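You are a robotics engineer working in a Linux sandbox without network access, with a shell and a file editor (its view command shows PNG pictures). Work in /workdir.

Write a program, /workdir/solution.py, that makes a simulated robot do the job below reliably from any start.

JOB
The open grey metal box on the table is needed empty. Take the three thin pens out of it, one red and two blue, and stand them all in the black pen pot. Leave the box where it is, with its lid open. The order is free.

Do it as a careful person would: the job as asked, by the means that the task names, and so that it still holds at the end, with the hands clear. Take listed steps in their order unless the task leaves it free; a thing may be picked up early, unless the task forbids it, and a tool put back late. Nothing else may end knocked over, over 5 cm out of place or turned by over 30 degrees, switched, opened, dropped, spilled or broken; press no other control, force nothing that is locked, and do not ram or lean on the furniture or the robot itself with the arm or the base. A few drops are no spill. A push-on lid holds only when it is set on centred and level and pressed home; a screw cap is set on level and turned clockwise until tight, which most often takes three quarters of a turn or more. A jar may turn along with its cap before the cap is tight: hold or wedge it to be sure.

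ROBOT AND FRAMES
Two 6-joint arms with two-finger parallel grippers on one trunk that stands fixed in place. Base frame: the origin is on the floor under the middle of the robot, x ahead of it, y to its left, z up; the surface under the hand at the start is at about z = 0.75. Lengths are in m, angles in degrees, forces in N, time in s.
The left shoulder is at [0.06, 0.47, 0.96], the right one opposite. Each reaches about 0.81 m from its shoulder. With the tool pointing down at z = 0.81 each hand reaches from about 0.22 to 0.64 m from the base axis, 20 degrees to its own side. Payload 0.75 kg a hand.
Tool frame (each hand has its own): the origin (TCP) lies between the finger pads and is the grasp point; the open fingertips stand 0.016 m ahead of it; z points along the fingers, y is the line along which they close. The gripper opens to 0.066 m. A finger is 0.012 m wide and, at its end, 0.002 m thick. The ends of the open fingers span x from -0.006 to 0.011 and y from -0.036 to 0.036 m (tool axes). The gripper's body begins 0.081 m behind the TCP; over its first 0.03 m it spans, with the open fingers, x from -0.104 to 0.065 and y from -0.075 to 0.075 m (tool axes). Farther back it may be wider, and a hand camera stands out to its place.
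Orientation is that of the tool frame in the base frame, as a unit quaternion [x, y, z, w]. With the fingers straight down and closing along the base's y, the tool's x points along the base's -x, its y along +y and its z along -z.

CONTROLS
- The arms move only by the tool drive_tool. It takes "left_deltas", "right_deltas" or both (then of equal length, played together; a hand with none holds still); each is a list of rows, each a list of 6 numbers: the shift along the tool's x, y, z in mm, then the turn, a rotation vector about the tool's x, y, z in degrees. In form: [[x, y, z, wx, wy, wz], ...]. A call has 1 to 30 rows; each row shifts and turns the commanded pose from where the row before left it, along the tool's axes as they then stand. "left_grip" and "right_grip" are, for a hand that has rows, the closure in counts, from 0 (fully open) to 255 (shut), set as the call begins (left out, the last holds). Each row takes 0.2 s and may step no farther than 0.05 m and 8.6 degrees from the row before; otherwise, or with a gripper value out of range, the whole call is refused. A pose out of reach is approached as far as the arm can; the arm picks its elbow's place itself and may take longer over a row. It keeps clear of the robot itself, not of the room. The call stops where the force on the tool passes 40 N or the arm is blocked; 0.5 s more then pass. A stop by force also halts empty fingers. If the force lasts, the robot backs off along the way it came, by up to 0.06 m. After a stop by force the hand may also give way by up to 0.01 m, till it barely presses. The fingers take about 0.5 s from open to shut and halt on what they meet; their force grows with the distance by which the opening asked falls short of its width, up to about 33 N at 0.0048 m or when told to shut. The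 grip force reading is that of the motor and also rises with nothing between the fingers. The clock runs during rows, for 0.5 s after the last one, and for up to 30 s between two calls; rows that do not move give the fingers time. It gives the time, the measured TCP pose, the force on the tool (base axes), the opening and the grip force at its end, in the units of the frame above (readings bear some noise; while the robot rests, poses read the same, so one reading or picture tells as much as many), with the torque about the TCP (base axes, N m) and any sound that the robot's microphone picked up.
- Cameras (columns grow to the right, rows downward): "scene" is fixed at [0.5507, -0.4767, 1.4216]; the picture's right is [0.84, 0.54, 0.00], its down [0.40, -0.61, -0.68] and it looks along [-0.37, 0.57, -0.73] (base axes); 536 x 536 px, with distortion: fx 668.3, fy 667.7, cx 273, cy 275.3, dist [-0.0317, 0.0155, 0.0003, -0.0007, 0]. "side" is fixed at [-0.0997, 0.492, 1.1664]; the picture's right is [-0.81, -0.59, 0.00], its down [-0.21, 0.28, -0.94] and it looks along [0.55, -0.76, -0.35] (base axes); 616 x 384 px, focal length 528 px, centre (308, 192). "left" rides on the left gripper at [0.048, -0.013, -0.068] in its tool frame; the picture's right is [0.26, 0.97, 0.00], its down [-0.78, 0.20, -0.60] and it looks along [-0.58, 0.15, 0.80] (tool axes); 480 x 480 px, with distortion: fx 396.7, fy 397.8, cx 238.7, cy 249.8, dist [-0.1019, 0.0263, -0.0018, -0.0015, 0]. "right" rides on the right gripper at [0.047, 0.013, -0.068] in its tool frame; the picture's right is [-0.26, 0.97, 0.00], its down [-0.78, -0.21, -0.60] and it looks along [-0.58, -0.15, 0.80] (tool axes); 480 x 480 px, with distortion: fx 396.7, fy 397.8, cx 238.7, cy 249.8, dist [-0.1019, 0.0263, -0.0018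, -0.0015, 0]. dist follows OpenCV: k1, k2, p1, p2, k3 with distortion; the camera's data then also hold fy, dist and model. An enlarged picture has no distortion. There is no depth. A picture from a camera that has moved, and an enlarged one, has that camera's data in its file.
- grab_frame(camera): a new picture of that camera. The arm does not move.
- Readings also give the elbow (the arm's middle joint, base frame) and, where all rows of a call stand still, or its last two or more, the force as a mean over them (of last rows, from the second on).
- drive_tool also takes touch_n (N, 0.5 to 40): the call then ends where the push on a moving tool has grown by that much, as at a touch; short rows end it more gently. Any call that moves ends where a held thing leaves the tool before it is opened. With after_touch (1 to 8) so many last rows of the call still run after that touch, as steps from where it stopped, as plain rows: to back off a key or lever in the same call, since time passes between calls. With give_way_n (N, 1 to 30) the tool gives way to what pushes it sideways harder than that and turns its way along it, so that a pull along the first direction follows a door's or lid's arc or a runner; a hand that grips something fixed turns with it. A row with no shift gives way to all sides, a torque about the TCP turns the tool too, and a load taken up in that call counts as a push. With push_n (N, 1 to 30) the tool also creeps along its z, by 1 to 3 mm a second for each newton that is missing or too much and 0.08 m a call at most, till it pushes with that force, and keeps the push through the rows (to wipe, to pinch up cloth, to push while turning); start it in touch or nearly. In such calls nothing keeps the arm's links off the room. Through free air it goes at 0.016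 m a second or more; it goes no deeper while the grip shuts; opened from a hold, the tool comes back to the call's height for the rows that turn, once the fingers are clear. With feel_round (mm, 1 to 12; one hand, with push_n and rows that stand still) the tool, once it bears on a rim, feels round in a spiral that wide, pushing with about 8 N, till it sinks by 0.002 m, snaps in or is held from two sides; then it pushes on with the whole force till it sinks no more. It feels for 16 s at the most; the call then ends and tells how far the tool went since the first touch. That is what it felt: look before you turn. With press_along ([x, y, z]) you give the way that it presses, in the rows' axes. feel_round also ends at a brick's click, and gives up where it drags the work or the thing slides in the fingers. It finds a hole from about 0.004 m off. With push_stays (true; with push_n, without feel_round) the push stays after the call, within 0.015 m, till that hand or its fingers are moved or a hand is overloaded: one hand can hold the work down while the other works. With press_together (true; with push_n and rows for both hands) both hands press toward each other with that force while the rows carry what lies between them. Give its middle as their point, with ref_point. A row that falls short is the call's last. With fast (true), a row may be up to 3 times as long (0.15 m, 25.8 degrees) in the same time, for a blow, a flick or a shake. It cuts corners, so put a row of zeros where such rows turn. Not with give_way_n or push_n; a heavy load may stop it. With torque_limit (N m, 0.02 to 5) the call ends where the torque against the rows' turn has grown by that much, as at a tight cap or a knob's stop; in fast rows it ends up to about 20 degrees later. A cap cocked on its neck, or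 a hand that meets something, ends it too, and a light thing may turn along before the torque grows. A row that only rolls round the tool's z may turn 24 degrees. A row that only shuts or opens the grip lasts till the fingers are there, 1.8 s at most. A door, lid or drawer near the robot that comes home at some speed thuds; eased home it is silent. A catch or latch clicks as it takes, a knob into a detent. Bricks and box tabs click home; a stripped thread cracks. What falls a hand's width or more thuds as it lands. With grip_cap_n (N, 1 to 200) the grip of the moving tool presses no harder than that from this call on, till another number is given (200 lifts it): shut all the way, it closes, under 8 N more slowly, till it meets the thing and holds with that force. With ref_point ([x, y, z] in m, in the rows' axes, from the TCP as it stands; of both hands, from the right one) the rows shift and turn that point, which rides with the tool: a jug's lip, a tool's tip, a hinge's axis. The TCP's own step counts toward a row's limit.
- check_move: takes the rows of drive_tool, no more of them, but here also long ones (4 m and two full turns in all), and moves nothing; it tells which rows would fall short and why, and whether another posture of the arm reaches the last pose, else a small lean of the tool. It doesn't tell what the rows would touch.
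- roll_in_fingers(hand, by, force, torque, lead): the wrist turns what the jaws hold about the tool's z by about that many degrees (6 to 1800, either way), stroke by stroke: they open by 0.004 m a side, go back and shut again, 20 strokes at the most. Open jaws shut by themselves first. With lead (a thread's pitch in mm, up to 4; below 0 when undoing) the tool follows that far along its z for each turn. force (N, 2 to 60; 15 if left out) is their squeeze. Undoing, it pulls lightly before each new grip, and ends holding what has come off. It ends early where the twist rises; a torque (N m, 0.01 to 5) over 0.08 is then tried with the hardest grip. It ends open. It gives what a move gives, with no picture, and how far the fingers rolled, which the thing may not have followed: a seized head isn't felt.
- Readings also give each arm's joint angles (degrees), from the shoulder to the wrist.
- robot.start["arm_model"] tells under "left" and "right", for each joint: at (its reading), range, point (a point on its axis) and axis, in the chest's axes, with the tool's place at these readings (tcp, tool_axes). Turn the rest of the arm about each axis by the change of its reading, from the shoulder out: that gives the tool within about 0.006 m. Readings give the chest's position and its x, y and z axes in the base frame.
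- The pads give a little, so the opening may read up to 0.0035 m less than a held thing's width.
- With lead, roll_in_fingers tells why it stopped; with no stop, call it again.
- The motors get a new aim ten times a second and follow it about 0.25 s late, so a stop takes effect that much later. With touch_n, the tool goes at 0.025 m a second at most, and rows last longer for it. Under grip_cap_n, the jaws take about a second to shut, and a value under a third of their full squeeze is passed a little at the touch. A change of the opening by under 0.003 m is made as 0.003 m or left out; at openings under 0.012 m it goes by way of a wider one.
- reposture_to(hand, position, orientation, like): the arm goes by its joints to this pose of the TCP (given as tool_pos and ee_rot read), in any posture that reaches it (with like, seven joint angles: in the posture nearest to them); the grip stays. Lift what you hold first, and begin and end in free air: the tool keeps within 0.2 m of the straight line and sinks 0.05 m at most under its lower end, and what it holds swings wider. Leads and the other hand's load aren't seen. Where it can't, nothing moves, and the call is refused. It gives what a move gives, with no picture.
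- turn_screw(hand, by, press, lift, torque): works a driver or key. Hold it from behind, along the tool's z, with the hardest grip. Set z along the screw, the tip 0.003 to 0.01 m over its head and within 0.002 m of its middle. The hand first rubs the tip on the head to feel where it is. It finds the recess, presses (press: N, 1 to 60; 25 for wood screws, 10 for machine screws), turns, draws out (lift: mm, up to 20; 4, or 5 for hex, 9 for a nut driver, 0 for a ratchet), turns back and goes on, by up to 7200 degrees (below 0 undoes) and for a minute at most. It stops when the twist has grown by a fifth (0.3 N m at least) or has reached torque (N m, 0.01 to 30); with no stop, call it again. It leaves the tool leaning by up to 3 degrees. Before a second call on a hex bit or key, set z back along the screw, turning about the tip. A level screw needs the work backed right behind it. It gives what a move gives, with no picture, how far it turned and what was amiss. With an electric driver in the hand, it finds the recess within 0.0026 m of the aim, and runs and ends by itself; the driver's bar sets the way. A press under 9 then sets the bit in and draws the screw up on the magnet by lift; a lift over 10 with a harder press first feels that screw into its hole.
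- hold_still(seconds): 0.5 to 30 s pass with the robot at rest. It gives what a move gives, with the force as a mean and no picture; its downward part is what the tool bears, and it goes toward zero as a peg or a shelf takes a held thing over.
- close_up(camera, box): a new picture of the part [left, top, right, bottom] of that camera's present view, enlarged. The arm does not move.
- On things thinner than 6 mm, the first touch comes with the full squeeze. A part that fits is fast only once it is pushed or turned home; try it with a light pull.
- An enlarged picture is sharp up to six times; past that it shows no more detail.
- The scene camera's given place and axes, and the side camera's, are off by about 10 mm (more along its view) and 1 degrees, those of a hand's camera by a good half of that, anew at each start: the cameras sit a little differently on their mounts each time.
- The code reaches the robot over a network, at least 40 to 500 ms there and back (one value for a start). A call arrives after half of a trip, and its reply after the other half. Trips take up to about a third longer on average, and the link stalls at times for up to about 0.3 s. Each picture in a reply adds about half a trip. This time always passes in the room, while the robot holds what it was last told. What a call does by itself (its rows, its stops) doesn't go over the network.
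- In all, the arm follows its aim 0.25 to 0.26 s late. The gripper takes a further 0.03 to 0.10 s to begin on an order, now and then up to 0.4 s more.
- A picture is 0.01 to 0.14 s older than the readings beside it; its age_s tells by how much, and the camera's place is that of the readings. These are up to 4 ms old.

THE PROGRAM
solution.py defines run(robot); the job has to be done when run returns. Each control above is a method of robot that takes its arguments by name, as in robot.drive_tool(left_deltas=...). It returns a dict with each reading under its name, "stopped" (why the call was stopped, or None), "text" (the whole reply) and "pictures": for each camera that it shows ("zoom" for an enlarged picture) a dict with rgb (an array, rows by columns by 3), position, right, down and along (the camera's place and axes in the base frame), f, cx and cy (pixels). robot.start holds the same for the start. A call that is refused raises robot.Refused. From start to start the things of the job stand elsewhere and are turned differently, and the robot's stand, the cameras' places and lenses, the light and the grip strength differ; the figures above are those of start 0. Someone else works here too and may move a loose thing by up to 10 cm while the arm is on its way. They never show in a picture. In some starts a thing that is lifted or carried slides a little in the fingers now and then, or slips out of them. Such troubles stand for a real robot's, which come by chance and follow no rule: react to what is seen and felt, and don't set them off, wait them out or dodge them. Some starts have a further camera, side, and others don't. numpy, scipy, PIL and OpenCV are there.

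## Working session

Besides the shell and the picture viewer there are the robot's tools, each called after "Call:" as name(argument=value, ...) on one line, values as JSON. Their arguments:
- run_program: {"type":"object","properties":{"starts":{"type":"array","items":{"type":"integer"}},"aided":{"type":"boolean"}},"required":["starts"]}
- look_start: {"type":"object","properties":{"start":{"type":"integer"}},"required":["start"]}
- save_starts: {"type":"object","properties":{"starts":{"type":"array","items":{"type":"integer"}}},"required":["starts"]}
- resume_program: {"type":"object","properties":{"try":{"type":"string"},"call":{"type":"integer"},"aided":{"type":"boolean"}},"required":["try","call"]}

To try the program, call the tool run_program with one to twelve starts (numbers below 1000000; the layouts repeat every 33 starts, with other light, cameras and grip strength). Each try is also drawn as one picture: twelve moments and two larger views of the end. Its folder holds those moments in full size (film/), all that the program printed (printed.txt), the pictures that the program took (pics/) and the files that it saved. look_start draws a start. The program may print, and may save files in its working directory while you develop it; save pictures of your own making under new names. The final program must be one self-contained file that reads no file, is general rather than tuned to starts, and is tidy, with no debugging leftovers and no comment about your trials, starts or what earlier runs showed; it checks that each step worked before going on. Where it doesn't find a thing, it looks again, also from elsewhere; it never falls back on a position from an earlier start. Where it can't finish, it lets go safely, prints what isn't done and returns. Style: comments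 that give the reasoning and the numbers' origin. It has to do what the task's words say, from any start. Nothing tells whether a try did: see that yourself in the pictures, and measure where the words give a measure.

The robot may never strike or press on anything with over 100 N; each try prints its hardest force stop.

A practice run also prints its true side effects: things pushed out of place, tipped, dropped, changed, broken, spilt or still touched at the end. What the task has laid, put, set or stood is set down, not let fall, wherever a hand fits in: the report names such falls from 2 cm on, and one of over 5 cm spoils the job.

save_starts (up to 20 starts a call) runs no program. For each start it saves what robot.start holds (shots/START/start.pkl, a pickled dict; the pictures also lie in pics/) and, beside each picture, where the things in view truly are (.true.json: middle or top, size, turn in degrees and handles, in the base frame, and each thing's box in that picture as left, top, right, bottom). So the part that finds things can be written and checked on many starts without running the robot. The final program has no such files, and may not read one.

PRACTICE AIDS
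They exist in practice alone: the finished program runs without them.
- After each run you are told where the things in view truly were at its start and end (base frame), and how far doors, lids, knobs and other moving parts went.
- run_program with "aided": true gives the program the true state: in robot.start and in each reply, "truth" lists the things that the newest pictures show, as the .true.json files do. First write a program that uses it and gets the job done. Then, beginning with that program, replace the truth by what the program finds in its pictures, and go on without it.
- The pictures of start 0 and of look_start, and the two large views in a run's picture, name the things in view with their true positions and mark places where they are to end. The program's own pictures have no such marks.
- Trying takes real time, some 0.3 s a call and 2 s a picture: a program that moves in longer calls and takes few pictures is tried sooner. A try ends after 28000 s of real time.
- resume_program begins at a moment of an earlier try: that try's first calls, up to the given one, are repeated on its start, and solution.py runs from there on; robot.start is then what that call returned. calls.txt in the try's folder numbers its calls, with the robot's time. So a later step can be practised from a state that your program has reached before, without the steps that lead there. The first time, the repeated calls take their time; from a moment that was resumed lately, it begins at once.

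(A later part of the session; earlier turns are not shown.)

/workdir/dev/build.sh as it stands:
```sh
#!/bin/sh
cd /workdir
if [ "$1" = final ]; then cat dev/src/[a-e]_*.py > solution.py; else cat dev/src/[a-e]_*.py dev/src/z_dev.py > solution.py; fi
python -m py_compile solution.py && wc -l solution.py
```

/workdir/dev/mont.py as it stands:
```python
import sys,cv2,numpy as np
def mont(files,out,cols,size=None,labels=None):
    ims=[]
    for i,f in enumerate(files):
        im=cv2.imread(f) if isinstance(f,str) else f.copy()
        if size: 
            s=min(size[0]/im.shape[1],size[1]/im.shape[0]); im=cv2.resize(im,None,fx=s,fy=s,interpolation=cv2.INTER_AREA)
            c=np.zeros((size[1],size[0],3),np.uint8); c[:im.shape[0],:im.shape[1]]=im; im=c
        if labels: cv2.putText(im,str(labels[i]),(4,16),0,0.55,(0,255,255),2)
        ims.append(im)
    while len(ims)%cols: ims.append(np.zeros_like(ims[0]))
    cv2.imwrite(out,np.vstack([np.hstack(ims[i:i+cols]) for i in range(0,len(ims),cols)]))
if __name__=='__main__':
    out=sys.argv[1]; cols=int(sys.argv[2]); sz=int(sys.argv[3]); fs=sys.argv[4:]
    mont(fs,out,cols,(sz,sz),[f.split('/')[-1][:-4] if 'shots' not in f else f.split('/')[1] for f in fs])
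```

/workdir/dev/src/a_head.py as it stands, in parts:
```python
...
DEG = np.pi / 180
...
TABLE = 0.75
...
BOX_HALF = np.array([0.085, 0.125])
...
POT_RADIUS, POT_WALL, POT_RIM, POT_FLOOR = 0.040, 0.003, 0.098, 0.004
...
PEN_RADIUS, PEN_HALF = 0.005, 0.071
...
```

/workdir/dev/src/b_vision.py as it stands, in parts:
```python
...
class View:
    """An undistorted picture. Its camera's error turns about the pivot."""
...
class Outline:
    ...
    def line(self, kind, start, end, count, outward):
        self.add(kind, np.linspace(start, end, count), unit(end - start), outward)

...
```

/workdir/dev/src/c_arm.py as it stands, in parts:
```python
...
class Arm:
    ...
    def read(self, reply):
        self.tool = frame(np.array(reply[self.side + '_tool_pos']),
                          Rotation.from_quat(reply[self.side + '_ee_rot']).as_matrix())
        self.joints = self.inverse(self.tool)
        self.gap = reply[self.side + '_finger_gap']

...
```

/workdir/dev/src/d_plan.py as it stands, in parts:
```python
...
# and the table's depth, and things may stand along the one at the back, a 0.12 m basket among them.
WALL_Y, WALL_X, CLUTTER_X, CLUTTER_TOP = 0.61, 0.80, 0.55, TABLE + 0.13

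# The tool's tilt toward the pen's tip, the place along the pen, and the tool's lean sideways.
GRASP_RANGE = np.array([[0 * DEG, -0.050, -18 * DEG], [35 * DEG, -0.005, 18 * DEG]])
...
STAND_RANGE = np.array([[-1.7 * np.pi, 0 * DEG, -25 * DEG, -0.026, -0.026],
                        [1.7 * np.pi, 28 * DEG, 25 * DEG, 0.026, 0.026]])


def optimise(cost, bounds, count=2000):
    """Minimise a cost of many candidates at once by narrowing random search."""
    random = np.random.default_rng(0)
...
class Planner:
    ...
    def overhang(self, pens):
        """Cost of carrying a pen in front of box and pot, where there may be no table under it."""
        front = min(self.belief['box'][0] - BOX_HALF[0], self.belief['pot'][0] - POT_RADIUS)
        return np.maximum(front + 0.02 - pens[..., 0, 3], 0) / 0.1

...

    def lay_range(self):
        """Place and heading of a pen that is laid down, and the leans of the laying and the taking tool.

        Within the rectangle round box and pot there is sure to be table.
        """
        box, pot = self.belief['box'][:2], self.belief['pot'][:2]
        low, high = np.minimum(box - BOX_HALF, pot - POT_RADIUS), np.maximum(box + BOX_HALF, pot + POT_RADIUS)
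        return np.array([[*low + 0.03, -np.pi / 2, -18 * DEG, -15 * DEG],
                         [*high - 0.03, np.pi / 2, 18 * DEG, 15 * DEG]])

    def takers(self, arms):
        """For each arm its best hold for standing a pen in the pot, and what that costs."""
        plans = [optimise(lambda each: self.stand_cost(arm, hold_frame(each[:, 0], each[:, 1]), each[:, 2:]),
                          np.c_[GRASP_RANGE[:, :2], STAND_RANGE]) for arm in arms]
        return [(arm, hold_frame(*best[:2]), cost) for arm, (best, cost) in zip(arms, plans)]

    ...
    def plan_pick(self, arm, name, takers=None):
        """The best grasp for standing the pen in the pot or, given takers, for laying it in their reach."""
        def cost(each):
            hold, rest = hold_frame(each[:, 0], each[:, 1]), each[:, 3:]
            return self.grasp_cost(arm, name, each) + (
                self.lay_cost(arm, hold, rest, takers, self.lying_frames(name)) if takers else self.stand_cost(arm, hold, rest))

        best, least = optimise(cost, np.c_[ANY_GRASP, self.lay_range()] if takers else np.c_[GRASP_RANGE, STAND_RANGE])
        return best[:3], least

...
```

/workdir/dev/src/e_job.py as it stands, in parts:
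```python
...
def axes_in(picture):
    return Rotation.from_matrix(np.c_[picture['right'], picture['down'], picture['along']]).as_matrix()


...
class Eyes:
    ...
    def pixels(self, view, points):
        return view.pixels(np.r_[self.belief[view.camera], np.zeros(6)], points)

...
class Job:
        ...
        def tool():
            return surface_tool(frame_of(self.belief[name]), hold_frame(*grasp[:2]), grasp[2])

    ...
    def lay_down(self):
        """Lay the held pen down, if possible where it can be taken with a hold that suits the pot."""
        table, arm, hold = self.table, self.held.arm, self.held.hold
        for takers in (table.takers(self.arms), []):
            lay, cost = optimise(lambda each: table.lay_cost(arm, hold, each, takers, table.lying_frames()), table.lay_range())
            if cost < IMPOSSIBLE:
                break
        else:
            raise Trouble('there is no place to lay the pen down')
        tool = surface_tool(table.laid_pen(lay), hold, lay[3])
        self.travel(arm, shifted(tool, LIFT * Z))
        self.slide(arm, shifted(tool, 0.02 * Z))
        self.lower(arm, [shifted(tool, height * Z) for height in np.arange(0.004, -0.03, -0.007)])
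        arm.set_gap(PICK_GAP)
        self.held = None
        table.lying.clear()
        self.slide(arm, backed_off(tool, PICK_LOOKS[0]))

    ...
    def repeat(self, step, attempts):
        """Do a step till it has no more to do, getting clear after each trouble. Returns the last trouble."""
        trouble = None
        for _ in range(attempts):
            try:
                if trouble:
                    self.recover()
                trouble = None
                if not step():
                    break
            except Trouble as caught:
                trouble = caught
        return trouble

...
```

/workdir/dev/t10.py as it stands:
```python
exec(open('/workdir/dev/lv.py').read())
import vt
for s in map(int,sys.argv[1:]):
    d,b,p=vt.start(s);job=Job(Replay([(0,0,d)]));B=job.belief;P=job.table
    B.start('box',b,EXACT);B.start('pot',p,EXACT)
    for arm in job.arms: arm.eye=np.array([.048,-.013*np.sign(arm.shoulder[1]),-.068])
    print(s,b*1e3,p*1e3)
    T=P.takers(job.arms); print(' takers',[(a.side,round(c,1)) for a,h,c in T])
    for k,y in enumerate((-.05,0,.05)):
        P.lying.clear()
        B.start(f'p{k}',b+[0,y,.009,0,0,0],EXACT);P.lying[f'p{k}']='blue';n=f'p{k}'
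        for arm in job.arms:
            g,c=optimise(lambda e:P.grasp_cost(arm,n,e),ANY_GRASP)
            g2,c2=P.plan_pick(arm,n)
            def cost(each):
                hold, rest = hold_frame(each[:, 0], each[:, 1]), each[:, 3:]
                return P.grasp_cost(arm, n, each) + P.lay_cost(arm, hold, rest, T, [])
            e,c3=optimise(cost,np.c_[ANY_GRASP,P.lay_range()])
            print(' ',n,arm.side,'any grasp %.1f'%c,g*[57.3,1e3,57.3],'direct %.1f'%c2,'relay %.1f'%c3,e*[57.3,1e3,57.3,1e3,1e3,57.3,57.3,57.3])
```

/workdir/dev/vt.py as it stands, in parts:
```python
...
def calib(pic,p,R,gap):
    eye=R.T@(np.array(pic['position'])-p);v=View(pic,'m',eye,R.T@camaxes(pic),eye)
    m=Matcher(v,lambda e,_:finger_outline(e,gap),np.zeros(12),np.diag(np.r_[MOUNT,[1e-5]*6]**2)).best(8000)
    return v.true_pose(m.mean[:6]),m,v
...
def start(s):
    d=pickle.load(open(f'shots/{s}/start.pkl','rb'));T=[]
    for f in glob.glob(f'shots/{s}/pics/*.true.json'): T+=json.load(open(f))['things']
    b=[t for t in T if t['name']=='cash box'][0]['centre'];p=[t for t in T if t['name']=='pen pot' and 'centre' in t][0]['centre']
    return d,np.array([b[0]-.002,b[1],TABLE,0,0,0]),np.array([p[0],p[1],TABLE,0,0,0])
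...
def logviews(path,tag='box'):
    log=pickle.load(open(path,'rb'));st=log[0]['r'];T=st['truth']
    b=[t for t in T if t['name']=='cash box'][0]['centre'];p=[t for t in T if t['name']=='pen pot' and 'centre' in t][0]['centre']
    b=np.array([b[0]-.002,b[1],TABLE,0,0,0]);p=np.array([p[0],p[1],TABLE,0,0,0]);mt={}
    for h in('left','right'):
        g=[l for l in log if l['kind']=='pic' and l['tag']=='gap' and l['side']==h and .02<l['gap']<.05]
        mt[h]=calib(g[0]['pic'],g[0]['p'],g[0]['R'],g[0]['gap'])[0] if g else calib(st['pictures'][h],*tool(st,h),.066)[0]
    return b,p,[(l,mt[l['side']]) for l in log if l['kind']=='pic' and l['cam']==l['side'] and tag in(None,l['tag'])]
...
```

View /tmp/m.png

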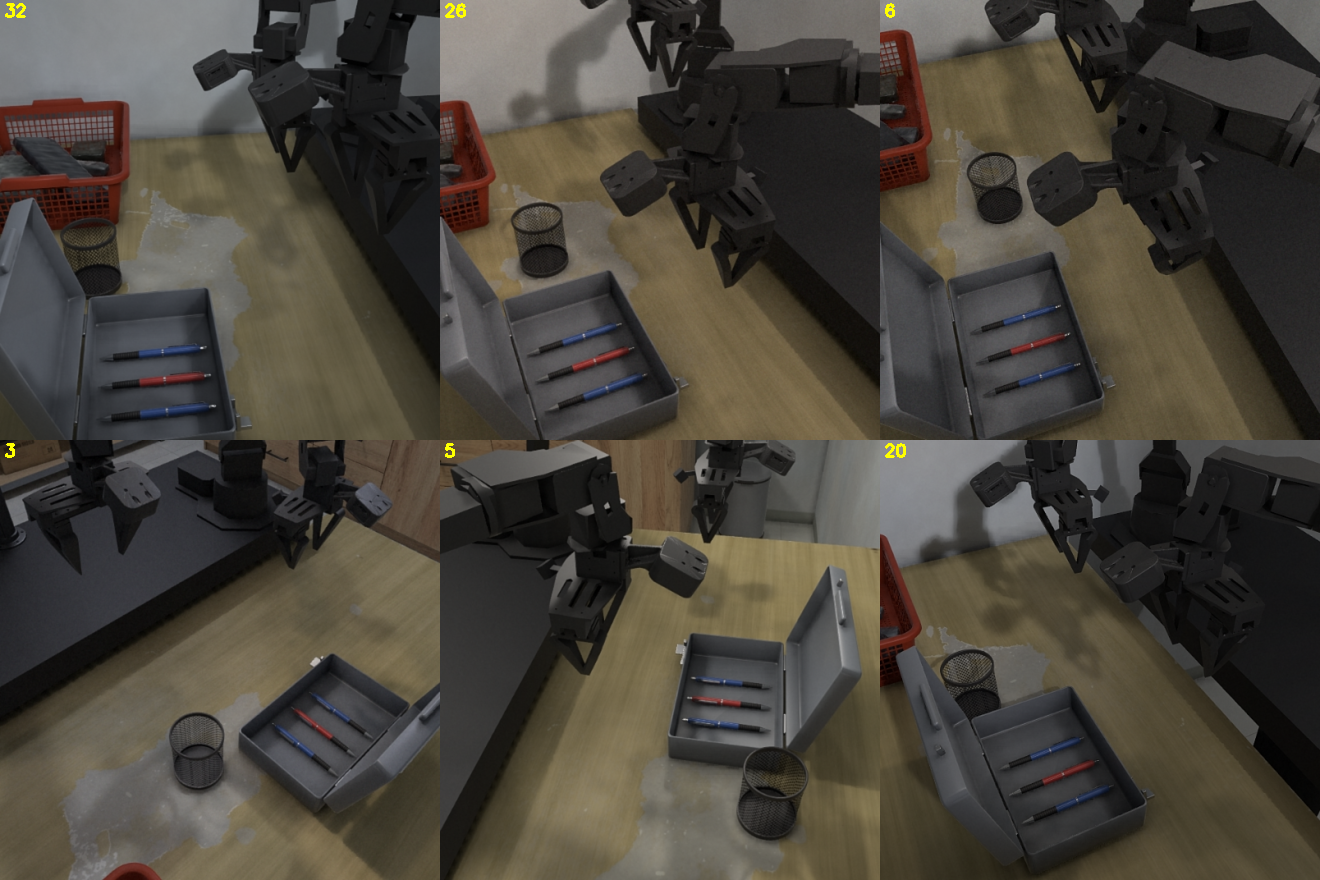

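```bash
cd /workdir && cat > dev/t11.py <<'EOF'
exec(open('/workdir/dev/lv.py').read())
import vt
ims=[]
for s in range(33):
    d,b,p=vt.start(s)
    pic=d['pictures']['scene'];eye=np.array(pic['position'],float);v=View(pic,'scene',eye,axes_in(pic),eye)
    # top-down rectification
    xs=np.arange(0.45,0.1,-0.003);ys=np.arange(0.3,-0.3,-0.003)
    g=np.stack(np.meshgrid(xs,ys,[TABLE],indexing='ij'),-1)[:,:,0]
    px=v.pixels(np.zeros(12),g).astype(np.float32)
    im=cv2.remap(v.rgb[...,::-1],px[...,0],px[...,1],cv2.INTER_LINEAR);im=np.clip(im*1.5,0,255).astype(np.uint8).copy()
    for x in (0.3,): cv2.line(im,(0,int((0.45-x)/0.003)),(200,int((0.45-x)/0.003)),(0,255,0),1)
    cv2.putText(im,f"{s} {d['left_tool_pos'][0]:.2f}",(2,12),0,0.45,(0,255,255),1)
    ims.append(cv2.copyMakeBorder(im,1,1,1,1,0,value=(255,255,255)))
while len(ims)%6: ims.append(ims[0]*0)
cv2.imwrite('/tmp/m.png',np.vstack([np.hstack(ims[i:i+6]) for i in range(0,len(ims),6)]))
EOF
python dev/t11.py
```

```text
(no output)
```

View /tmp/m.png

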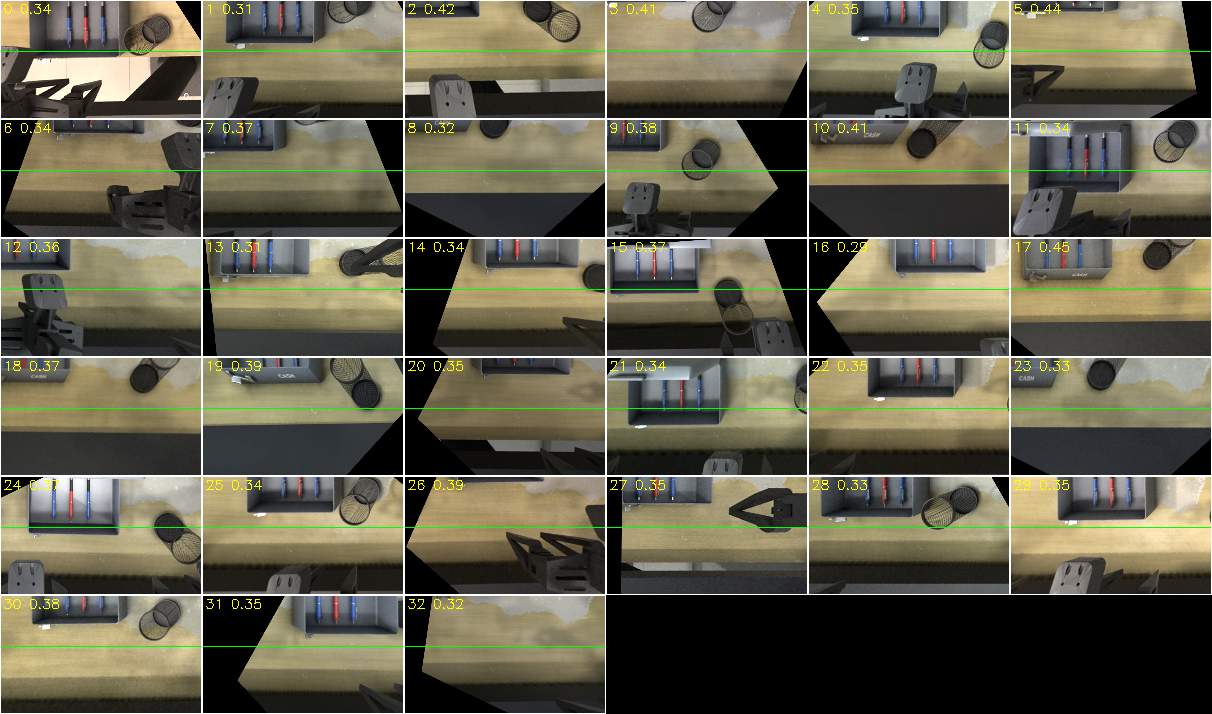

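```bash
cd /workdir && cp -r dev/src dev/src_v3 && python - <<'EOF'
import re
p='dev/src/d_plan.py';s=open(p).read()
s=s.replace('''WALL_Y, WALL_X, CLUTTER_X, CLUTTER_TOP = 0.61, 0.80, 0.55, TABLE + 0.13
''','''WALL_Y, WALL_X, CLUTTER_X, CLUTTER_TOP = 0.61, 0.80, 0.55, TABLE + 0.13
TABLE_FRONT = 0.30  # the table reaches at least this near, since it lies under the hands at rest
''')
s=s.replace('''        """Cost of carrying a pen in front of box and pot, where there may be no table under it."""
        front = min(self.belief['box'][0] - BOX_HALF[0], self.belief['pot'][0] - POT_RADIUS)
''','''        """Cost of carrying a pen so near the robot that there may be no table under it."""
        front = min(self.belief['box'][0] - BOX_HALF[0], self.belief['pot'][0] - POT_RADIUS, TABLE_FRONT)
''')
a=s.index('    def lay_range(self):');b=s.index('    def takers(self')
s=s[:a]+s[b:]
s=s.replace('''                        [1.7 * np.pi, 28 * DEG, 25 * DEG, 0.026, 0.026]])
''','''                        [1.7 * np.pi, 28 * DEG, 25 * DEG, 0.026, 0.026]])
# Place and heading of a pen that is laid down, and the leans of the laying and the taking tool.
LAY_RANGE = np.array([[TABLE_FRONT + PEN_HALF, -0.25, -110 * DEG, -18 * DEG, -15 * DEG],
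                      [CLUTTER_X, 0.25, 110 * DEG, 18 * DEG, 15 * DEG]])
''')
s=s.replace('self.lay_range()','LAY_RANGE')
open(p,'w').write(s)
p='dev/src/e_job.py';s=open(p).read()
s=s.replace('table.lay_range()','LAY_RANGE');open(p,'w').write(s)
EOF
sed -i 's/P.lay_range()/LAY_RANGE/' dev/t10.py; dev/build.sh; head -12 dev/lv.py; OMP_NUM_THREADS=1 python dev/t10.py 6 26 32
```

```text
1575 solution.py
# views out of logs, through the program's own classes
import sys,pickle,glob,json,time
sys.path.insert(0,'/workdir/dev')
exec(''.join(open(f).read() for f in sorted(glob.glob('/workdir/dev/src/[a-e]_*.py'))))
from mont import mont
np.set_printoptions(precision=1,suppress=True,linewidth=200)
U=np.r_[[1e3]*3,[57.3]*3]
class Replay:
    def __init__(s,log): s.log=log;s.start=log[0][2];s.i=0
    def drive_tool(s,**k): s.i+=1;return s.log[s.i][2]
    def grab_frame(s,camera):
        s.i+=1;return s.log[s.i][2]
6 [496.  50. 750.   0.   0.   0.] [ 471. -235.  750.    0.    0.    0.]
 takers [('left', np.float64(106.8)), ('right', np.float64(0.0))]
  p0 left any grasp 0.4 [ 24.6 -26.3  -7.9] direct 115.5 relay 0.7 [ 13.8 -36.4 -11.3 371.  110.3  80.   -4.2   0.2]
  p0 right any grasp 0.4 [ 24.3 -26.5   7.9] direct 0.7 relay 0.4 [  23.3  -27.2    8.7  371.  -244.7  -62.4   -0.9    1.5]
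  p1 left any grasp 0.0 [ 23.7 -26.9  -1.9] direct 108.8 relay 0.3 [ 18.3 -34.4  -2.8 371.  132.2  84.   -6.1  -5.3]
  p1 right any grasp 1.3 [ 24.3 -27.2  15.7] direct 1.7 relay 1.3 [  24.7  -27.4   15.4  422.4 -137.1  -20.     3.1   -1.3]
  p2 left any grasp 0.0 [ 19.8 -29.1   0. ] direct 108.4 relay 0.3 [ 15.7 -20.6   2.1 371.  128.   80.8  -5.1   0.1]
  p2 right any grasp 103.9 [ 35.8 -49.   23.8] direct 107.8 relay 105.5 [  13.6  -31.3   30.   386.6 -109.9  -24.8  -12.6    1.1]
26 [519.  50. 750.   0.   0.   0.] [ 516. -194.  750.    0.    0.    0.]
 takers [('left', np.float64(106.1)), ('right', np.float64(0.0))]
  p0 left any grasp 0.6 [ 25.6 -26.   -9.8] direct 115.4 relay 0.7 [ 25.9 -25.7 -10.4 372.1 -80.5 -38.3  -0.1  -0.6]
  p0 right any grasp 0.6 [ 26.1 -25.7   9.8] direct 1.0 relay 0.6 [  26.8  -25.4    9.6  392.9 -250.   -25.9    1.7   -1.7]
  p1 left any grasp 0.1 [ 24.  -26.6  -3.5] direct 107.1 relay 0.3 [ 29.2 -23.7  -2.3 382.5 -83.3 -45.5   2.6   5.4]
  p1 right any grasp 2.0 [ 21.5 -31.4  18.9] direct 2.4 relay 2.0 [  20.3  -32.2   19.4  372.6 -245.7   94.4   -0.5   -1.9]
  p2 left any grasp 0.0 [ 21.7 -29.2   0. ] direct 113.6 relay 0.0 [ 11.  -36.6  -1.7 371.   93.3  66.3  -2.4  -0.5]
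  p2 right any grasp 105.0 [ 37.6 -55.   29. ] direct 130.9 relay 109.7 [  16.   -26.6   30.   371.  -191.6  -36.4   -9.5   -2.7]
32 [531. 100. 750.   0.   0.   0.] [ 615. -123.  750.    0.    0.    0.]
 takers [('left', np.float64(115.9)), ('right', np.float64(0.0))]
  p0 left any grasp 0.2 [ 24.6 -26.3  -4.5] direct 124.4 relay 0.3 [ 24.2 -26.5  -5.3 406.7 -59.9 -34.1  -1.9   3.8]
  p0 right any grasp 102.5 [ 25.4 -29.2  17.9] direct 103.1 relay 102.6 [  40.   -46.5   14.5  435.3 -221.5  -18.2   -0.4   -0.6]
  p1 left any grasp 0.0 [ 23.4 -27.1  -0.2] direct 119.9 relay 0.1 [ 23.5 -26.7  -3.  381.3 -58.2 -42.7  -0.2   2.6]
  p1 right any grasp 115.5 [ 18.5 -20.1  28. ] direct 130.4 relay 115.6 [  19.1  -19.7   27.5  431.3 -250.   -54.6    0.2   -0.2]
  p2 left any grasp 0.0 [ 13.6 -20.2   0. ] direct 118.8 relay 0.0 [  7.  -24.6  -0.1 372.9  77.1  61.9   0.1   1.6]
  p2 right any grasp 128.3 [ 23.  -55.   12.7] direct 131.7 relay 128.4 [ 23.1 -55.   12.6 418.  -94.9  -5.5   4.3   2.7]
```

```bash
cd /workdir && python - <<'EOF'
p='dev/src/e_job.py';s=open(p).read()
s=s.replace("            except Trouble as caught:","            except (Trouble, self.robot.Refused) as caught:")
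open(p,'w').write(s)
EOF
dev/build.sh
```

```text
1575 solution.py
```

Call:
run_program(starts=[26,32,6,22,23,24,25,27,28,29,30,31], aided=true)

```text
start 26: the program ran to its end; ended at 443 s after 196 calls; force stops 0; side effects: none; picture: runs/017_start26/film.png
truly, at the start (base frame, m): pen middle [0.519, 0.0, 0.759], turned 0.0 degrees; pen pot top [0.516, -0.194, 0.754], turned -118.0 degrees; pen middle [0.519, 0.05, 0.759], turned 0.0 degrees; pen middle [0.519, 0.1, 0.759], turned 0.0 degrees; cash box hook middle [0.428, 0.139, 0.782], turned to 70.0 degrees (shut 0.0, open 70.0); cash box middle [0.521, 0.05, 0.776], turned -90.0 degrees; cash box lid middle [0.649, 0.05, 0.883], turned to 105.0 degrees (shut 0.0, open 105.0); pen pot middle [0.516, -0.194, 0.799], turned -118.0 degrees
truly, at the end (base frame, m): pen middle [0.522, -0.193, 0.813], turned 153.0 degrees; pen pot top [0.518, -0.191, 0.754], turned -117.0 degrees; pen middle [0.518, -0.206, 0.815], turned 161.0 degrees; pen middle [0.527, -0.185, 0.814], turned 155.0 degrees; long flat parcel middle [0.686, -0.457, 0.814], turned -54.0 degrees; small flat parcel middle [0.626, -0.445, 0.761], turned -108.0 degrees; pen pot middle [0.518, -0.191, 0.799], turned -117.0 degrees; red basket middle [0.71, -0.51, 0.81], turned -90.0 degrees
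truly, parts that move: cash box hook turns from 0 (shut) to 70 (open) degrees: 70 at the start, 70 to 70 on the way, 70 at the end; cash box lid turns from 0 (shut) to 105 (open) degrees: 105 at the start, 105 to 105 on the way, 105 at the end
calls 196 clock 443 real 532 r14/8.9/1.6 l-3/11.2/-0.7 r-4/9.2/0.3 r18/8.9/0.0 [6, 4, 0] ['30:LOST', '109:LOST', '157:LOST']

start 32: the program ran to its end; ended at 503 s after 220 calls; force stops 0; side effects: none; picture: runs/017_start32/film.png
truly, at the start (base frame, m): pen middle [0.531, 0.05, 0.759], turned 0.0 degrees; pen pot top [0.615, -0.123, 0.754], turned -2.0 degrees; pen middle [0.531, 0.1, 0.759], turned 0.0 degrees; pen middle [0.531, 0.15, 0.759], turned 0.0 degrees; cash box hook middle [0.44, 0.189, 0.782], turned to 70.0 degrees (shut 0.0, open 70.0); pen pot middle [0.615, -0.123, 0.799], turned -2.0 degrees; cash box middle [0.533, 0.1, 0.776], turned -90.0 degrees; cash box lid middle [0.661, 0.1, 0.883], turned to 105.0 degrees (shut 0.0, open 105.0)
truly, at the end (base frame, m): pen middle [0.617, -0.12, 0.815], turned 152.0 degrees; pen pot top [0.615, -0.123, 0.754], turned -2.0 degrees; pen middle [0.627, -0.114, 0.814], turned 149.0 degrees; pen middle [0.617, -0.133, 0.813], turned 164.0 degrees; long flat parcel middle [0.686, -0.406, 0.814], turned -54.0 degrees; small flat parcel middle [0.626, -0.394, 0.761], turned -108.0 degrees; red basket middle [0.71, -0.46, 0.81], turned -90.0 degrees; square parcel middle [0.648, -0.581, 0.77], turned -95.0 degrees
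truly, parts that move: cash box hook turns from 0 (shut) to 70 (open) degrees: 70 at the start, 70 to 70 on the way, 70 at the end; cash box lid turns from 0 (shut) to 105 (open) degrees: 105 at the start, 105 to 105 on the way, 105 at the end
calls 220 clock 503 real 605 l-2/11.2/-2.0 r1/11.4/0.0 l-2/11.8/-2.1 r5/11.4/-1.3 l-2/11.8/-2.1 r2/12.0/-1.8 [2, 5, 2] ['118:LOST']

start 6: the program ran to its end; ended at 521 s after 236 calls; force stops 1, the hardest at 40 N; side effects: none; picture: runs/017_start6/film.png
truly, at the start (base frame, m): pen middle [0.496, 0.0, 0.759], turned 0.0 degrees; pen pot top [0.471, -0.235, 0.754], turned 134.0 degrees; pen middle [0.496, 0.05, 0.759], turned 0.0 degrees; pen middle [0.496, 0.1, 0.759], turned 0.0 degrees; cash box hook middle [0.405, 0.139, 0.782], turned to 70.0 degrees (shut 0.0, open 70.0); pen pot middle [0.471, -0.235, 0.799], turned 134.0 degrees; cash box middle [0.498, 0.05, 0.776], turned -90.0 degrees; cash box lid middle [0.626, 0.05, 0.883], turned to 105.0 degrees (shut 0.0, open 105.0)
truly, at the end (base frame, m): pen middle [0.477, -0.224, 0.814], turned 174.0 degrees; pen pot top [0.471, -0.235, 0.754], turned 134.0 degrees; pen middle [0.475, -0.245, 0.813], turned 176.0 degrees; pen middle [0.476, -0.234, 0.813], turned 173.0 degrees; pen pot middle [0.471, -0.235, 0.799], turned 134.0 degrees; small flat parcel middle [0.626, -0.445, 0.761], turned -108.0 degrees
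truly, parts that move: cash box hook turns from 0 (shut) to 70 (open) degrees: 70 at the start, 70 to 70 on the way, 70 at the end; cash box lid turns from 0 (shut) to 105 (open) degrees: 105 at the start, 105 to 105 on the way, 105 at the end
calls 236 clock 521 real 621 r11/10.5/0.1 r18/9.3/-1.0 l-6/11.5/-2.3 r-11/10.9/-0.3 l-11/8.1/-0.4 r0/11.5/-0.9 [1, 1, 1] ['30:LOST', '83:LOST', '109:the left arm was stopped: stopped in row 3 (left h', '137:LOST']

start 22: the program ran to its end; ended at 266 s after 113 calls; force stops 0; side effects: none; picture: runs/017_start22/film.png
truly, at the start (base frame, m): pen middle [0.45, -0.086, 0.759], turned 0.0 degrees; pen pot top [0.375, -0.358, 0.754], turned 145.0 degrees; pen middle [0.45, -0.036, 0.759], turned 0.0 degrees; pen middle [0.45, 0.014, 0.759], turned 0.0 degrees; cash box hook middle [0.359, 0.053, 0.782], turned to 70.0 degrees (shut 0.0, open 70.0); cash box middle [0.452, -0.036, 0.776], turned -90.0 degrees; cash box lid middle [0.58, -0.036, 0.883], turned to 105.0 degrees (shut 0.0, open 105.0); pen pot middle [0.375, -0.358, 0.799], turned 145.0 degrees; small flat parcel middle [0.626, -0.345, 0.761], turned -108.0 degrees; long flat parcel middle [0.686, -0.357, 0.814], turned -54.0 degrees
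truly, at the end (base frame, m): pen middle [0.376, -0.364, 0.812], turned 118.0 degrees; pen pot top [0.375, -0.358, 0.754], turned 145.0 degrees; pen middle [0.391, -0.357, 0.814], turned 109.0 degrees; pen middle [0.372, -0.379, 0.821], turned 124.0 degrees; pen pot middle [0.375, -0.358, 0.799], turned 145.0 degrees
truly, parts that move: cash box hook turns from 0 (shut) to 70 (open) degrees: 70 at the start, 70 to 70 on the way, 70 at the end; cash box lid turns from 0 (shut) to 105 (open) degrees: 105 at the start, 105 to 105 on the way, 105 at the end
calls 113 clock 266 real 346 r-0/9.0/-0.9 r2/9.0/0.2 r6/10.8/-1.4 [2, 2, 0]

start 23: the program ran to its end; ended at 420 s after 176 calls; force stops 0; side effects: none; picture: runs/017_start23/film.png
truly, at the start (base frame, m): pen middle [0.45, 0.241, 0.759], turned 0.0 degrees; pen pot top [0.401, 0.022, 0.754], turned -13.0 degrees; pen middle [0.45, 0.291, 0.759], turned 0.0 degrees; pen middle [0.45, 0.341, 0.759], turned 0.0 degrees; pen pot middle [0.401, 0.022, 0.799], turned -13.0 degrees; cash box hook middle [0.359, 0.38, 0.782], turned to 70.0 degrees (shut 0.0, open 70.0); cash box middle [0.452, 0.291, 0.776], turned -90.0 degrees; cash box lid middle [0.58, 0.291, 0.883], turned to 105.0 degrees (shut 0.0, open 105.0)
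truly, at the end (base frame, m): pen middle [0.403, 0.012, 0.814], turned 165.0 degrees; pen pot top [0.401, 0.022, 0.754], turned -13.0 degrees; pen middle [0.408, 0.024, 0.812], turned 160.0 degrees; pen middle [0.415, 0.037, 0.816], turned 150.0 degrees; cash box lid middle [0.581, 0.291, 0.883], turned to 105.0 degrees (shut 0.0, open 105.0); cash box hook middle [0.36, 0.38, 0.782], turned to 70.0 degrees (shut 0.0, open 70.0); cash box middle [0.452, 0.291, 0.776], turned -90.0 degrees; small flat parcel middle [0.626, -0.394, 0.761], turned -108.0 degrees; long flat parcel middle [0.686, -0.406, 0.814], turned -54.0 degrees
truly, parts that move: cash box hook turns from 0 (shut) to 70 (open) degrees: 70 at the start, 70 to 70 on the way, 70 at the end; cash box lid turns from 0 (shut) to 105 (open) degrees: 105 at the start, 105 to 105 on the way, 105 at the end
calls 176 clock 419 real 524 l0/11.2/-1.3 l1/9.1/0.1 l6/12.0/-2.3 [7, 5, 5] ['28:LOST', '47:LOST', '133:LOST']

start 24: the program ran to its end; ended at 323 s after 148 calls; force stops 0; side effects: none; picture: runs/017_start24/film.png
truly, at the start (base frame, m): pen middle [0.405, 0.05, 0.759], turned 0.0 degrees; pen pot top [0.319, -0.183, 0.754], turned 93.0 degrees; pen middle [0.405, 0.1, 0.759], turned 0.0 degrees; pen middle [0.405, 0.15, 0.759], turned 0.0 degrees; pen pot middle [0.319, -0.183, 0.799], turned 93.0 degrees; cash box lid middle [0.535, 0.1, 0.883], turned to 105.0 degrees (shut 0.0, open 105.0); cash box hook middle [0.314, 0.189, 0.782], turned to 70.0 degrees (shut 0.0, open 70.0); cash box middle [0.407, 0.1, 0.776], turned -90.0 degrees
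truly, at the end (base frame, m): pen middle [0.318, -0.188, 0.813], turned 59.0 degrees; pen pot top [0.318, -0.182, 0.754], turned 92.0 degrees; pen middle [0.305, -0.181, 0.814], turned 65.0 degrees; pen middle [0.326, -0.193, 0.814], turned 60.0 degrees; cash box lid middle [0.536, 0.1, 0.883], turned to 105.0 degrees (shut 0.0, open 105.0); pen pot middle [0.318, -0.182, 0.799], turned 92.0 degrees; cash box hook middle [0.314, 0.19, 0.782], turned to 70.0 degrees (shut 0.0, open 70.0)
truly, parts that move: cash box lid turns from 0 (shut) to 105 (open) degrees: 105 at the start, 105 to 105 on the way, 105 at the end; cash box hook turns from 0 (shut) to 70 (open) degrees: 70 at the start, 70 to 70 on the way, 70 at the end
calls 148 clock 323 real 417 l-3/11.2/-1.6 l3/11.2/-1.8 l-3/11.2/6.9 l2/10.6/-1.1 [-3, -3, 0] ['32:LOST']

start 25: the program ran to its end; ended at 269 s after 114 calls; force stops 0; side effects: none; picture: runs/017_start25/film.png
truly, at the start (base frame, m): pen middle [0.45, -0.033, 0.759], turned 0.0 degrees; pen pot top [0.402, -0.183, 0.754], turned 88.0 degrees; pen middle [0.45, 0.017, 0.759], turned 0.0 degrees; pen middle [0.45, 0.067, 0.759], turned 0.0 degrees; pen pot middle [0.402, -0.183, 0.799], turned 88.0 degrees; cash box hook middle [0.359, 0.106, 0.782], turned to 70.0 degrees (shut 0.0, open 70.0); cash box lid middle [0.58, 0.017, 0.883], turned to 105.0 degrees (shut 0.0, open 105.0); cash box middle [0.452, 0.017, 0.776], turned -90.0 degrees; small flat parcel middle [0.626, -0.345, 0.761], turned -108.0 degrees; long flat parcel middle [0.686, -0.357, 0.814], turned -54.0 degrees; red basket middle [0.71, -0.41, 0.81], turned -90.0 degrees
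truly, at the end (base frame, m): pen middle [0.41, -0.184, 0.813], turned -138.0 degrees; pen pot top [0.402, -0.183, 0.754], turned 88.0 degrees; pen middle [0.399, -0.166, 0.814], turned -154.0 degrees; pen middle [0.387, -0.197, 0.815], turned -31.0 degrees; pen pot middle [0.402, -0.183, 0.799], turned 88.0 degrees
truly, parts that move: cash box hook turns from 0 (shut) to 70 (open) degrees: 70 at the start, 70 to 70 on the way, 70 at the end; cash box lid turns from 0 (shut) to 105 (open) degrees: 105 at the start, 105 to 105 on the way, 105 at the end
calls 114 clock 269 real 351 r1/11.3/-1.2 r6/10.4/-1.7 r15/9.0/-1.0 [0, 1, 2]

start 27: the program ran to its end; ended at 396 s after 160 calls; force stops 0; side effects: none; picture: runs/017_start27/film.png
truly, at the start (base frame, m): pen middle [0.453, 0.1, 0.759], turned 0.0 degrees; pen pot top [0.504, -0.142, 0.754], turned 44.0 degrees; pen middle [0.453, 0.15, 0.759], turned 0.0 degrees; pen middle [0.453, 0.2, 0.759], turned 0.0 degrees; pen pot middle [0.504, -0.142, 0.799], turned 44.0 degrees; cash box hook middle [0.362, 0.239, 0.782], turned to 70.0 degrees (shut 0.0, open 70.0); cash box lid middle [0.583, 0.15, 0.883], turned to 105.0 degrees (shut 0.0, open 105.0); cash box middle [0.455, 0.15, 0.776], turned -90.0 degrees
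truly, at the end (base frame, m): pen middle [0.516, -0.128, 0.815], turned 157.0 degrees; pen pot top [0.504, -0.142, 0.754], turned 44.0 degrees; pen middle [0.507, -0.149, 0.812], turned 156.0 degrees; pen middle [0.511, -0.138, 0.813], turned 157.0 degrees; cash box hook middle [0.363, 0.238, 0.782], turned to 70.0 degrees (shut 0.0, open 70.0)
truly, parts that move: cash box hook turns from 0 (shut) to 70 (open) degrees: 70 at the start, 70 to 70 on the way, 70 at the end; cash box lid turns from 0 (shut) to 105 (open) degrees: 105 at the start, 105 to 105 on the way, 105 at the end
Not done: not seen in the pot: a blue pen
calls 160 clock 396 real 508 l-1/11.2/-1.0 l-5/11.6/-2.0 l-2/11.1/-1.8 [8, 1, 4]

start 28: the program ran to its end; ended at 300 s after 122 calls; force stops 0; side effects: none; picture: runs/017_start28/film.png
truly, at the start (base frame, m): pen middle [0.417, 0.0, 0.759], turned 0.0 degrees; pen pot top [0.364, -0.178, 0.754], turned -18.0 degrees; pen middle [0.417, 0.05, 0.759], turned 0.0 degrees; pen middle [0.417, 0.1, 0.759], turned 0.0 degrees; cash box hook middle [0.326, 0.139, 0.782], turned to 70.0 degrees (shut 0.0, open 70.0); cash box lid middle [0.547, 0.05, 0.883], turned to 105.0 degrees (shut 0.0, open 105.0); pen pot middle [0.364, -0.178, 0.799], turned -18.0 degrees; cash box middle [0.419, 0.05, 0.776], turned -90.0 degrees
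truly, at the end (base frame, m): pen middle [0.372, -0.183, 0.813], turned -153.0 degrees; pen middle [0.351, -0.188, 0.814], turned 106.0 degrees; pen middle [0.367, -0.174, 0.813], turned -154.0 degrees
truly, parts that move: cash box hook turns from 0 (shut) to 70 (open) degrees: 70 at the start, 70 to 70 on the way, 70 at the end; cash box lid turns from 0 (shut) to 105 (open) degrees: 105 at the start, 105 to 105 on the way, 105 at the end
calls 122 clock 300 real 373 r10/9.5/-1.0 r5/8.9/-0.5 l7/11.6/-0.9 [3, -1, 2]

start 29: the program ran to its end; ended at 429 s after 171 calls; force stops 0; side effects: none; picture: runs/017_start29/film.png
truly, at the start (base frame, m): pen middle [0.45, -0.043, 0.759], turned 0.0 degrees; pen pot top [0.397, -0.35, 0.754], turned 166.0 degrees; pen middle [0.45, 0.007, 0.759], turned 0.0 degrees; pen middle [0.45, 0.057, 0.759], turned 0.0 degrees; cash box hook middle [0.359, 0.096, 0.782], turned to 70.0 degrees (shut 0.0, open 70.0); cash box middle [0.452, 0.007, 0.776], turned -90.0 degrees; cash box lid middle [0.58, 0.007, 0.883], turned to 105.0 degrees (shut 0.0, open 105.0); pen pot middle [0.397, -0.35, 0.799], turned 166.0 degrees; small flat parcel middle [0.626, -0.344, 0.761], turned -108.0 degrees; long flat parcel middle [0.686, -0.356, 0.814], turned -54.0 degrees; red basket middle [0.71, -0.41, 0.81], turned -90.0 degrees
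truly, at the end (base frame, m): pen middle [0.395, -0.356, 0.813], turned 126.0 degrees; pen pot top [0.397, -0.35, 0.754], turned 166.0 degrees; pen middle [0.41, -0.35, 0.814], turned 114.0 degrees; pen middle [0.402, -0.345, 0.817], turned 126.0 degrees; pen pot middle [0.397, -0.35, 0.799], turned 166.0 degrees
truly, parts that move: cash box hook turns from 0 (shut) to 70 (open) degrees: 70 at the start, 70 to 70 on the way, 70 at the end; cash box lid turns from 0 (shut) to 105 (open) degrees: 105 at the start, 105 to 105 on the way, 105 at the end
Not done: not seen in the pot: a red pen
calls 171 clock 428 real 524 r-1/10.9/-0.7 r7/10.6/-1.0 r16/9.0/-0.4 [1, 2, 0] ['92:LOST']

start 30: the program ran to its end; ended at 442 s after 180 calls; force stops 0; side effects: none; picture: runs/017_start30/film.png
truly, at the start (base frame, m): pen middle [0.502, 0.0, 0.759], turned 0.0 degrees; pen pot top [0.429, -0.192, 0.754], turned 170.0 degrees; pen middle [0.502, 0.05, 0.759], turned 0.0 degrees; pen middle [0.502, 0.1, 0.759], turned 0.0 degrees; cash box hook middle [0.411, 0.139, 0.782], turned to 70.0 degrees (shut 0.0, open 70.0); cash box middle [0.504, 0.05, 0.776], turned -90.0 degrees; cash box lid middle [0.632, 0.05, 0.883], turned to 105.0 degrees (shut 0.0, open 105.0); pen pot middle [0.429, -0.192, 0.799], turned 170.0 degrees
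truly, at the end (base frame, m): pen middle [0.431, -0.2, 0.812], turned 173.0 degrees; pen pot top [0.425, -0.194, 0.754], turned 172.0 degrees; pen middle [0.43, -0.19, 0.813], turned 175.0 degrees; pen middle [0.439, -0.173, 0.818], turned 159.0 degrees; pen pot middle [0.425, -0.194, 0.799], turned 172.0 degrees
truly, parts that move: cash box hook turns from 0 (shut) to 70 (open) degrees: 70 at the start, 70 to 70 on the way, 70 at the end; cash box lid turns from 0 (shut) to 105 (open) degrees: 105 at the start, 105 to 105 on the way, 105 at the end
calls 180 clock 442 real 512 r7/9.1/-0.8 l1/11.2/-0.7 l-2/9.1/1.4 [1, 4, 13] ['99:LOST', '118:LOST', '137:LOST']

start 31: the program ran to its end; ended at 331 s after 147 calls; force stops 0; side effects: none; picture: runs/017_start31/film.png
truly, at the start (base frame, m): pen middle [0.45, -0.129, 0.759], turned 0.0 degrees; pen pot top [0.404, -0.28, 0.754], turned -80.0 degrees; pen middle [0.45, -0.079, 0.759], turned 0.0 degrees; pen middle [0.45, -0.029, 0.759], turned 0.0 degrees; cash box hook middle [0.359, 0.01, 0.782], turned to 70.0 degrees (shut 0.0, open 70.0); pen pot middle [0.404, -0.28, 0.799], turned -80.0 degrees; cash box middle [0.452, -0.079, 0.776], turned -90.0 degrees; cash box lid middle [0.58, -0.079, 0.883], turned to 105.0 degrees (shut 0.0, open 105.0); small flat parcel middle [0.626, -0.395, 0.761], turned -108.0 degrees; long flat parcel middle [0.686, -0.407, 0.814], turned -54.0 degrees
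truly, at the end (base frame, m): pen middle [0.403, -0.285, 0.813], turned 113.0 degrees; pen pot top [0.404, -0.28, 0.754], turned -80.0 degrees; pen middle [0.397, -0.265, 0.815], turned -139.0 degrees; pen middle [0.415, -0.28, 0.813], turned -121.0 degrees; pen pot middle [0.404, -0.28, 0.799], turned -80.0 degrees
truly, parts that move: cash box hook turns from 0 (shut) to 70 (open) degrees: 70 at the start, 70 to 70 on the way, 70 at the end; cash box lid turns from 0 (shut) to 105 (open) degrees: 105 at the start, 105 to 105 on the way, 105 at the end
calls 147 clock 331 real 419 r2/11.0/-0.3 r1/8.9/-0.0 r-1/9.1/-0.9 [-1, 3, 1] ['30:LOST', '47:LOST']
```

```bash
cd /workdir; cat dev/say.sh; grep -n "INPOT\|survey\|PENS" runs/017_start27/say.txt | cut -c1-200 | tail -30; echo; grep -n "INPOT\|survey" runs/017_start29/say.txt | cut -c1-200 | tail -20
```

```text
#!/bin/sh
# condensed log: dev/say.sh RUN [from-line pattern]
grep -v -e '^   truth' -e 'fit@[0-9]* none' -e ' mount ' -e '^  File' -e '^    [~^ ]*$' /workdir/runs/$1/say.txt | cut -c1-${2:-200}
13:[8 t=13] survey 
43:   PENS [('red 0', 'red', array([448.7, 165.1, 759. ,  -0. ,  -0. ,   0.2])), ('blue 0', 'blue', array([448.8, 115.6, 759.1,  -0. ,  -0.1,   0.9])), ('blue 1', 'blue', array([449.1, 214.9, 759.1,  
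120:   INPOT 1 of 1 [('red', array([ 512.8, -131.2,  810.1]), 35, 173)]
211:   INPOT 2 of 2 [('red', array([ 512.3, -141.1,  810.2]), 37, 158), ('blue', array([ 517.8, -130. ,  810.8]), 35, 160)]
317:   INPOT 2 of 3 [('red', array([ 509.4, -137.9,  824.2]), 12, -122), ('blue', array([ 516.7, -131.9,  812. ]), 35, 159)]
318:[116 t=240] survey 
325:   PENS []
331:   PENS []
336:   PENS []
341:   PENS []
348:   PENS []
357:   PENS []
406:   INPOT 2 of 3 [('red', array([ 508.4, -143.6,  812.6]), 35, 156), ('blue', array([ 519.9, -131.3,  824.2]), 5, 56)]
412:   PENS []
419:   PENS []
425:   PENS []
433:   PENS []
442:   PENS []
491:   INPOT 1 of 3 [('red', array([ 499.8, -142. ,  811.9]), 35, 33)]
498:   PENS []
547:   INPOT 2 of 3 [('red', array([ 506.6, -144.3,  813.8]), 39, 159), ('blue', array([ 515.7, -122.8,  812. ]), 34, 156)]
555:   PENS []
562:   PENS []
570:   PENS []
576:   PENS []
625:   INPOT 0 of 3 []

13:[8 t=13] survey 
130:   INPOT 1 of 1 [('blue', array([ 394.6, -361.6,  812. ]), 35, 135)]
219:   INPOT 2 of 2 [('blue', array([ 391.6, -355.6,  823.6]), 15, 146), ('red', array([ 403.7, -350.5,  824.2]), 13, 113)]
243:[93 t=211] survey 
357:   INPOT 2 of 3 [('blue', array([ 392.6, -365. ,  811.3]), 37, 124), ('blue', array([ 404. , -362.6,  814.1]), 31, -60)]
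358:[128 t=282] survey 
446:   INPOT 2 of 3 [('blue', array([ 391.7, -359. ,  812.4]), 34, 125), ('blue', array([ 398.5, -348. ,  812.3]), 29, 125)]
533:   INPOT 0 of 3 []
614:   INPOT 2 of 3 [('blue', array([ 400. , -345.5,  813.1]), 30, 129), ('blue', array([ 391.8, -355.8,  812. ]), 41, 131)]
```

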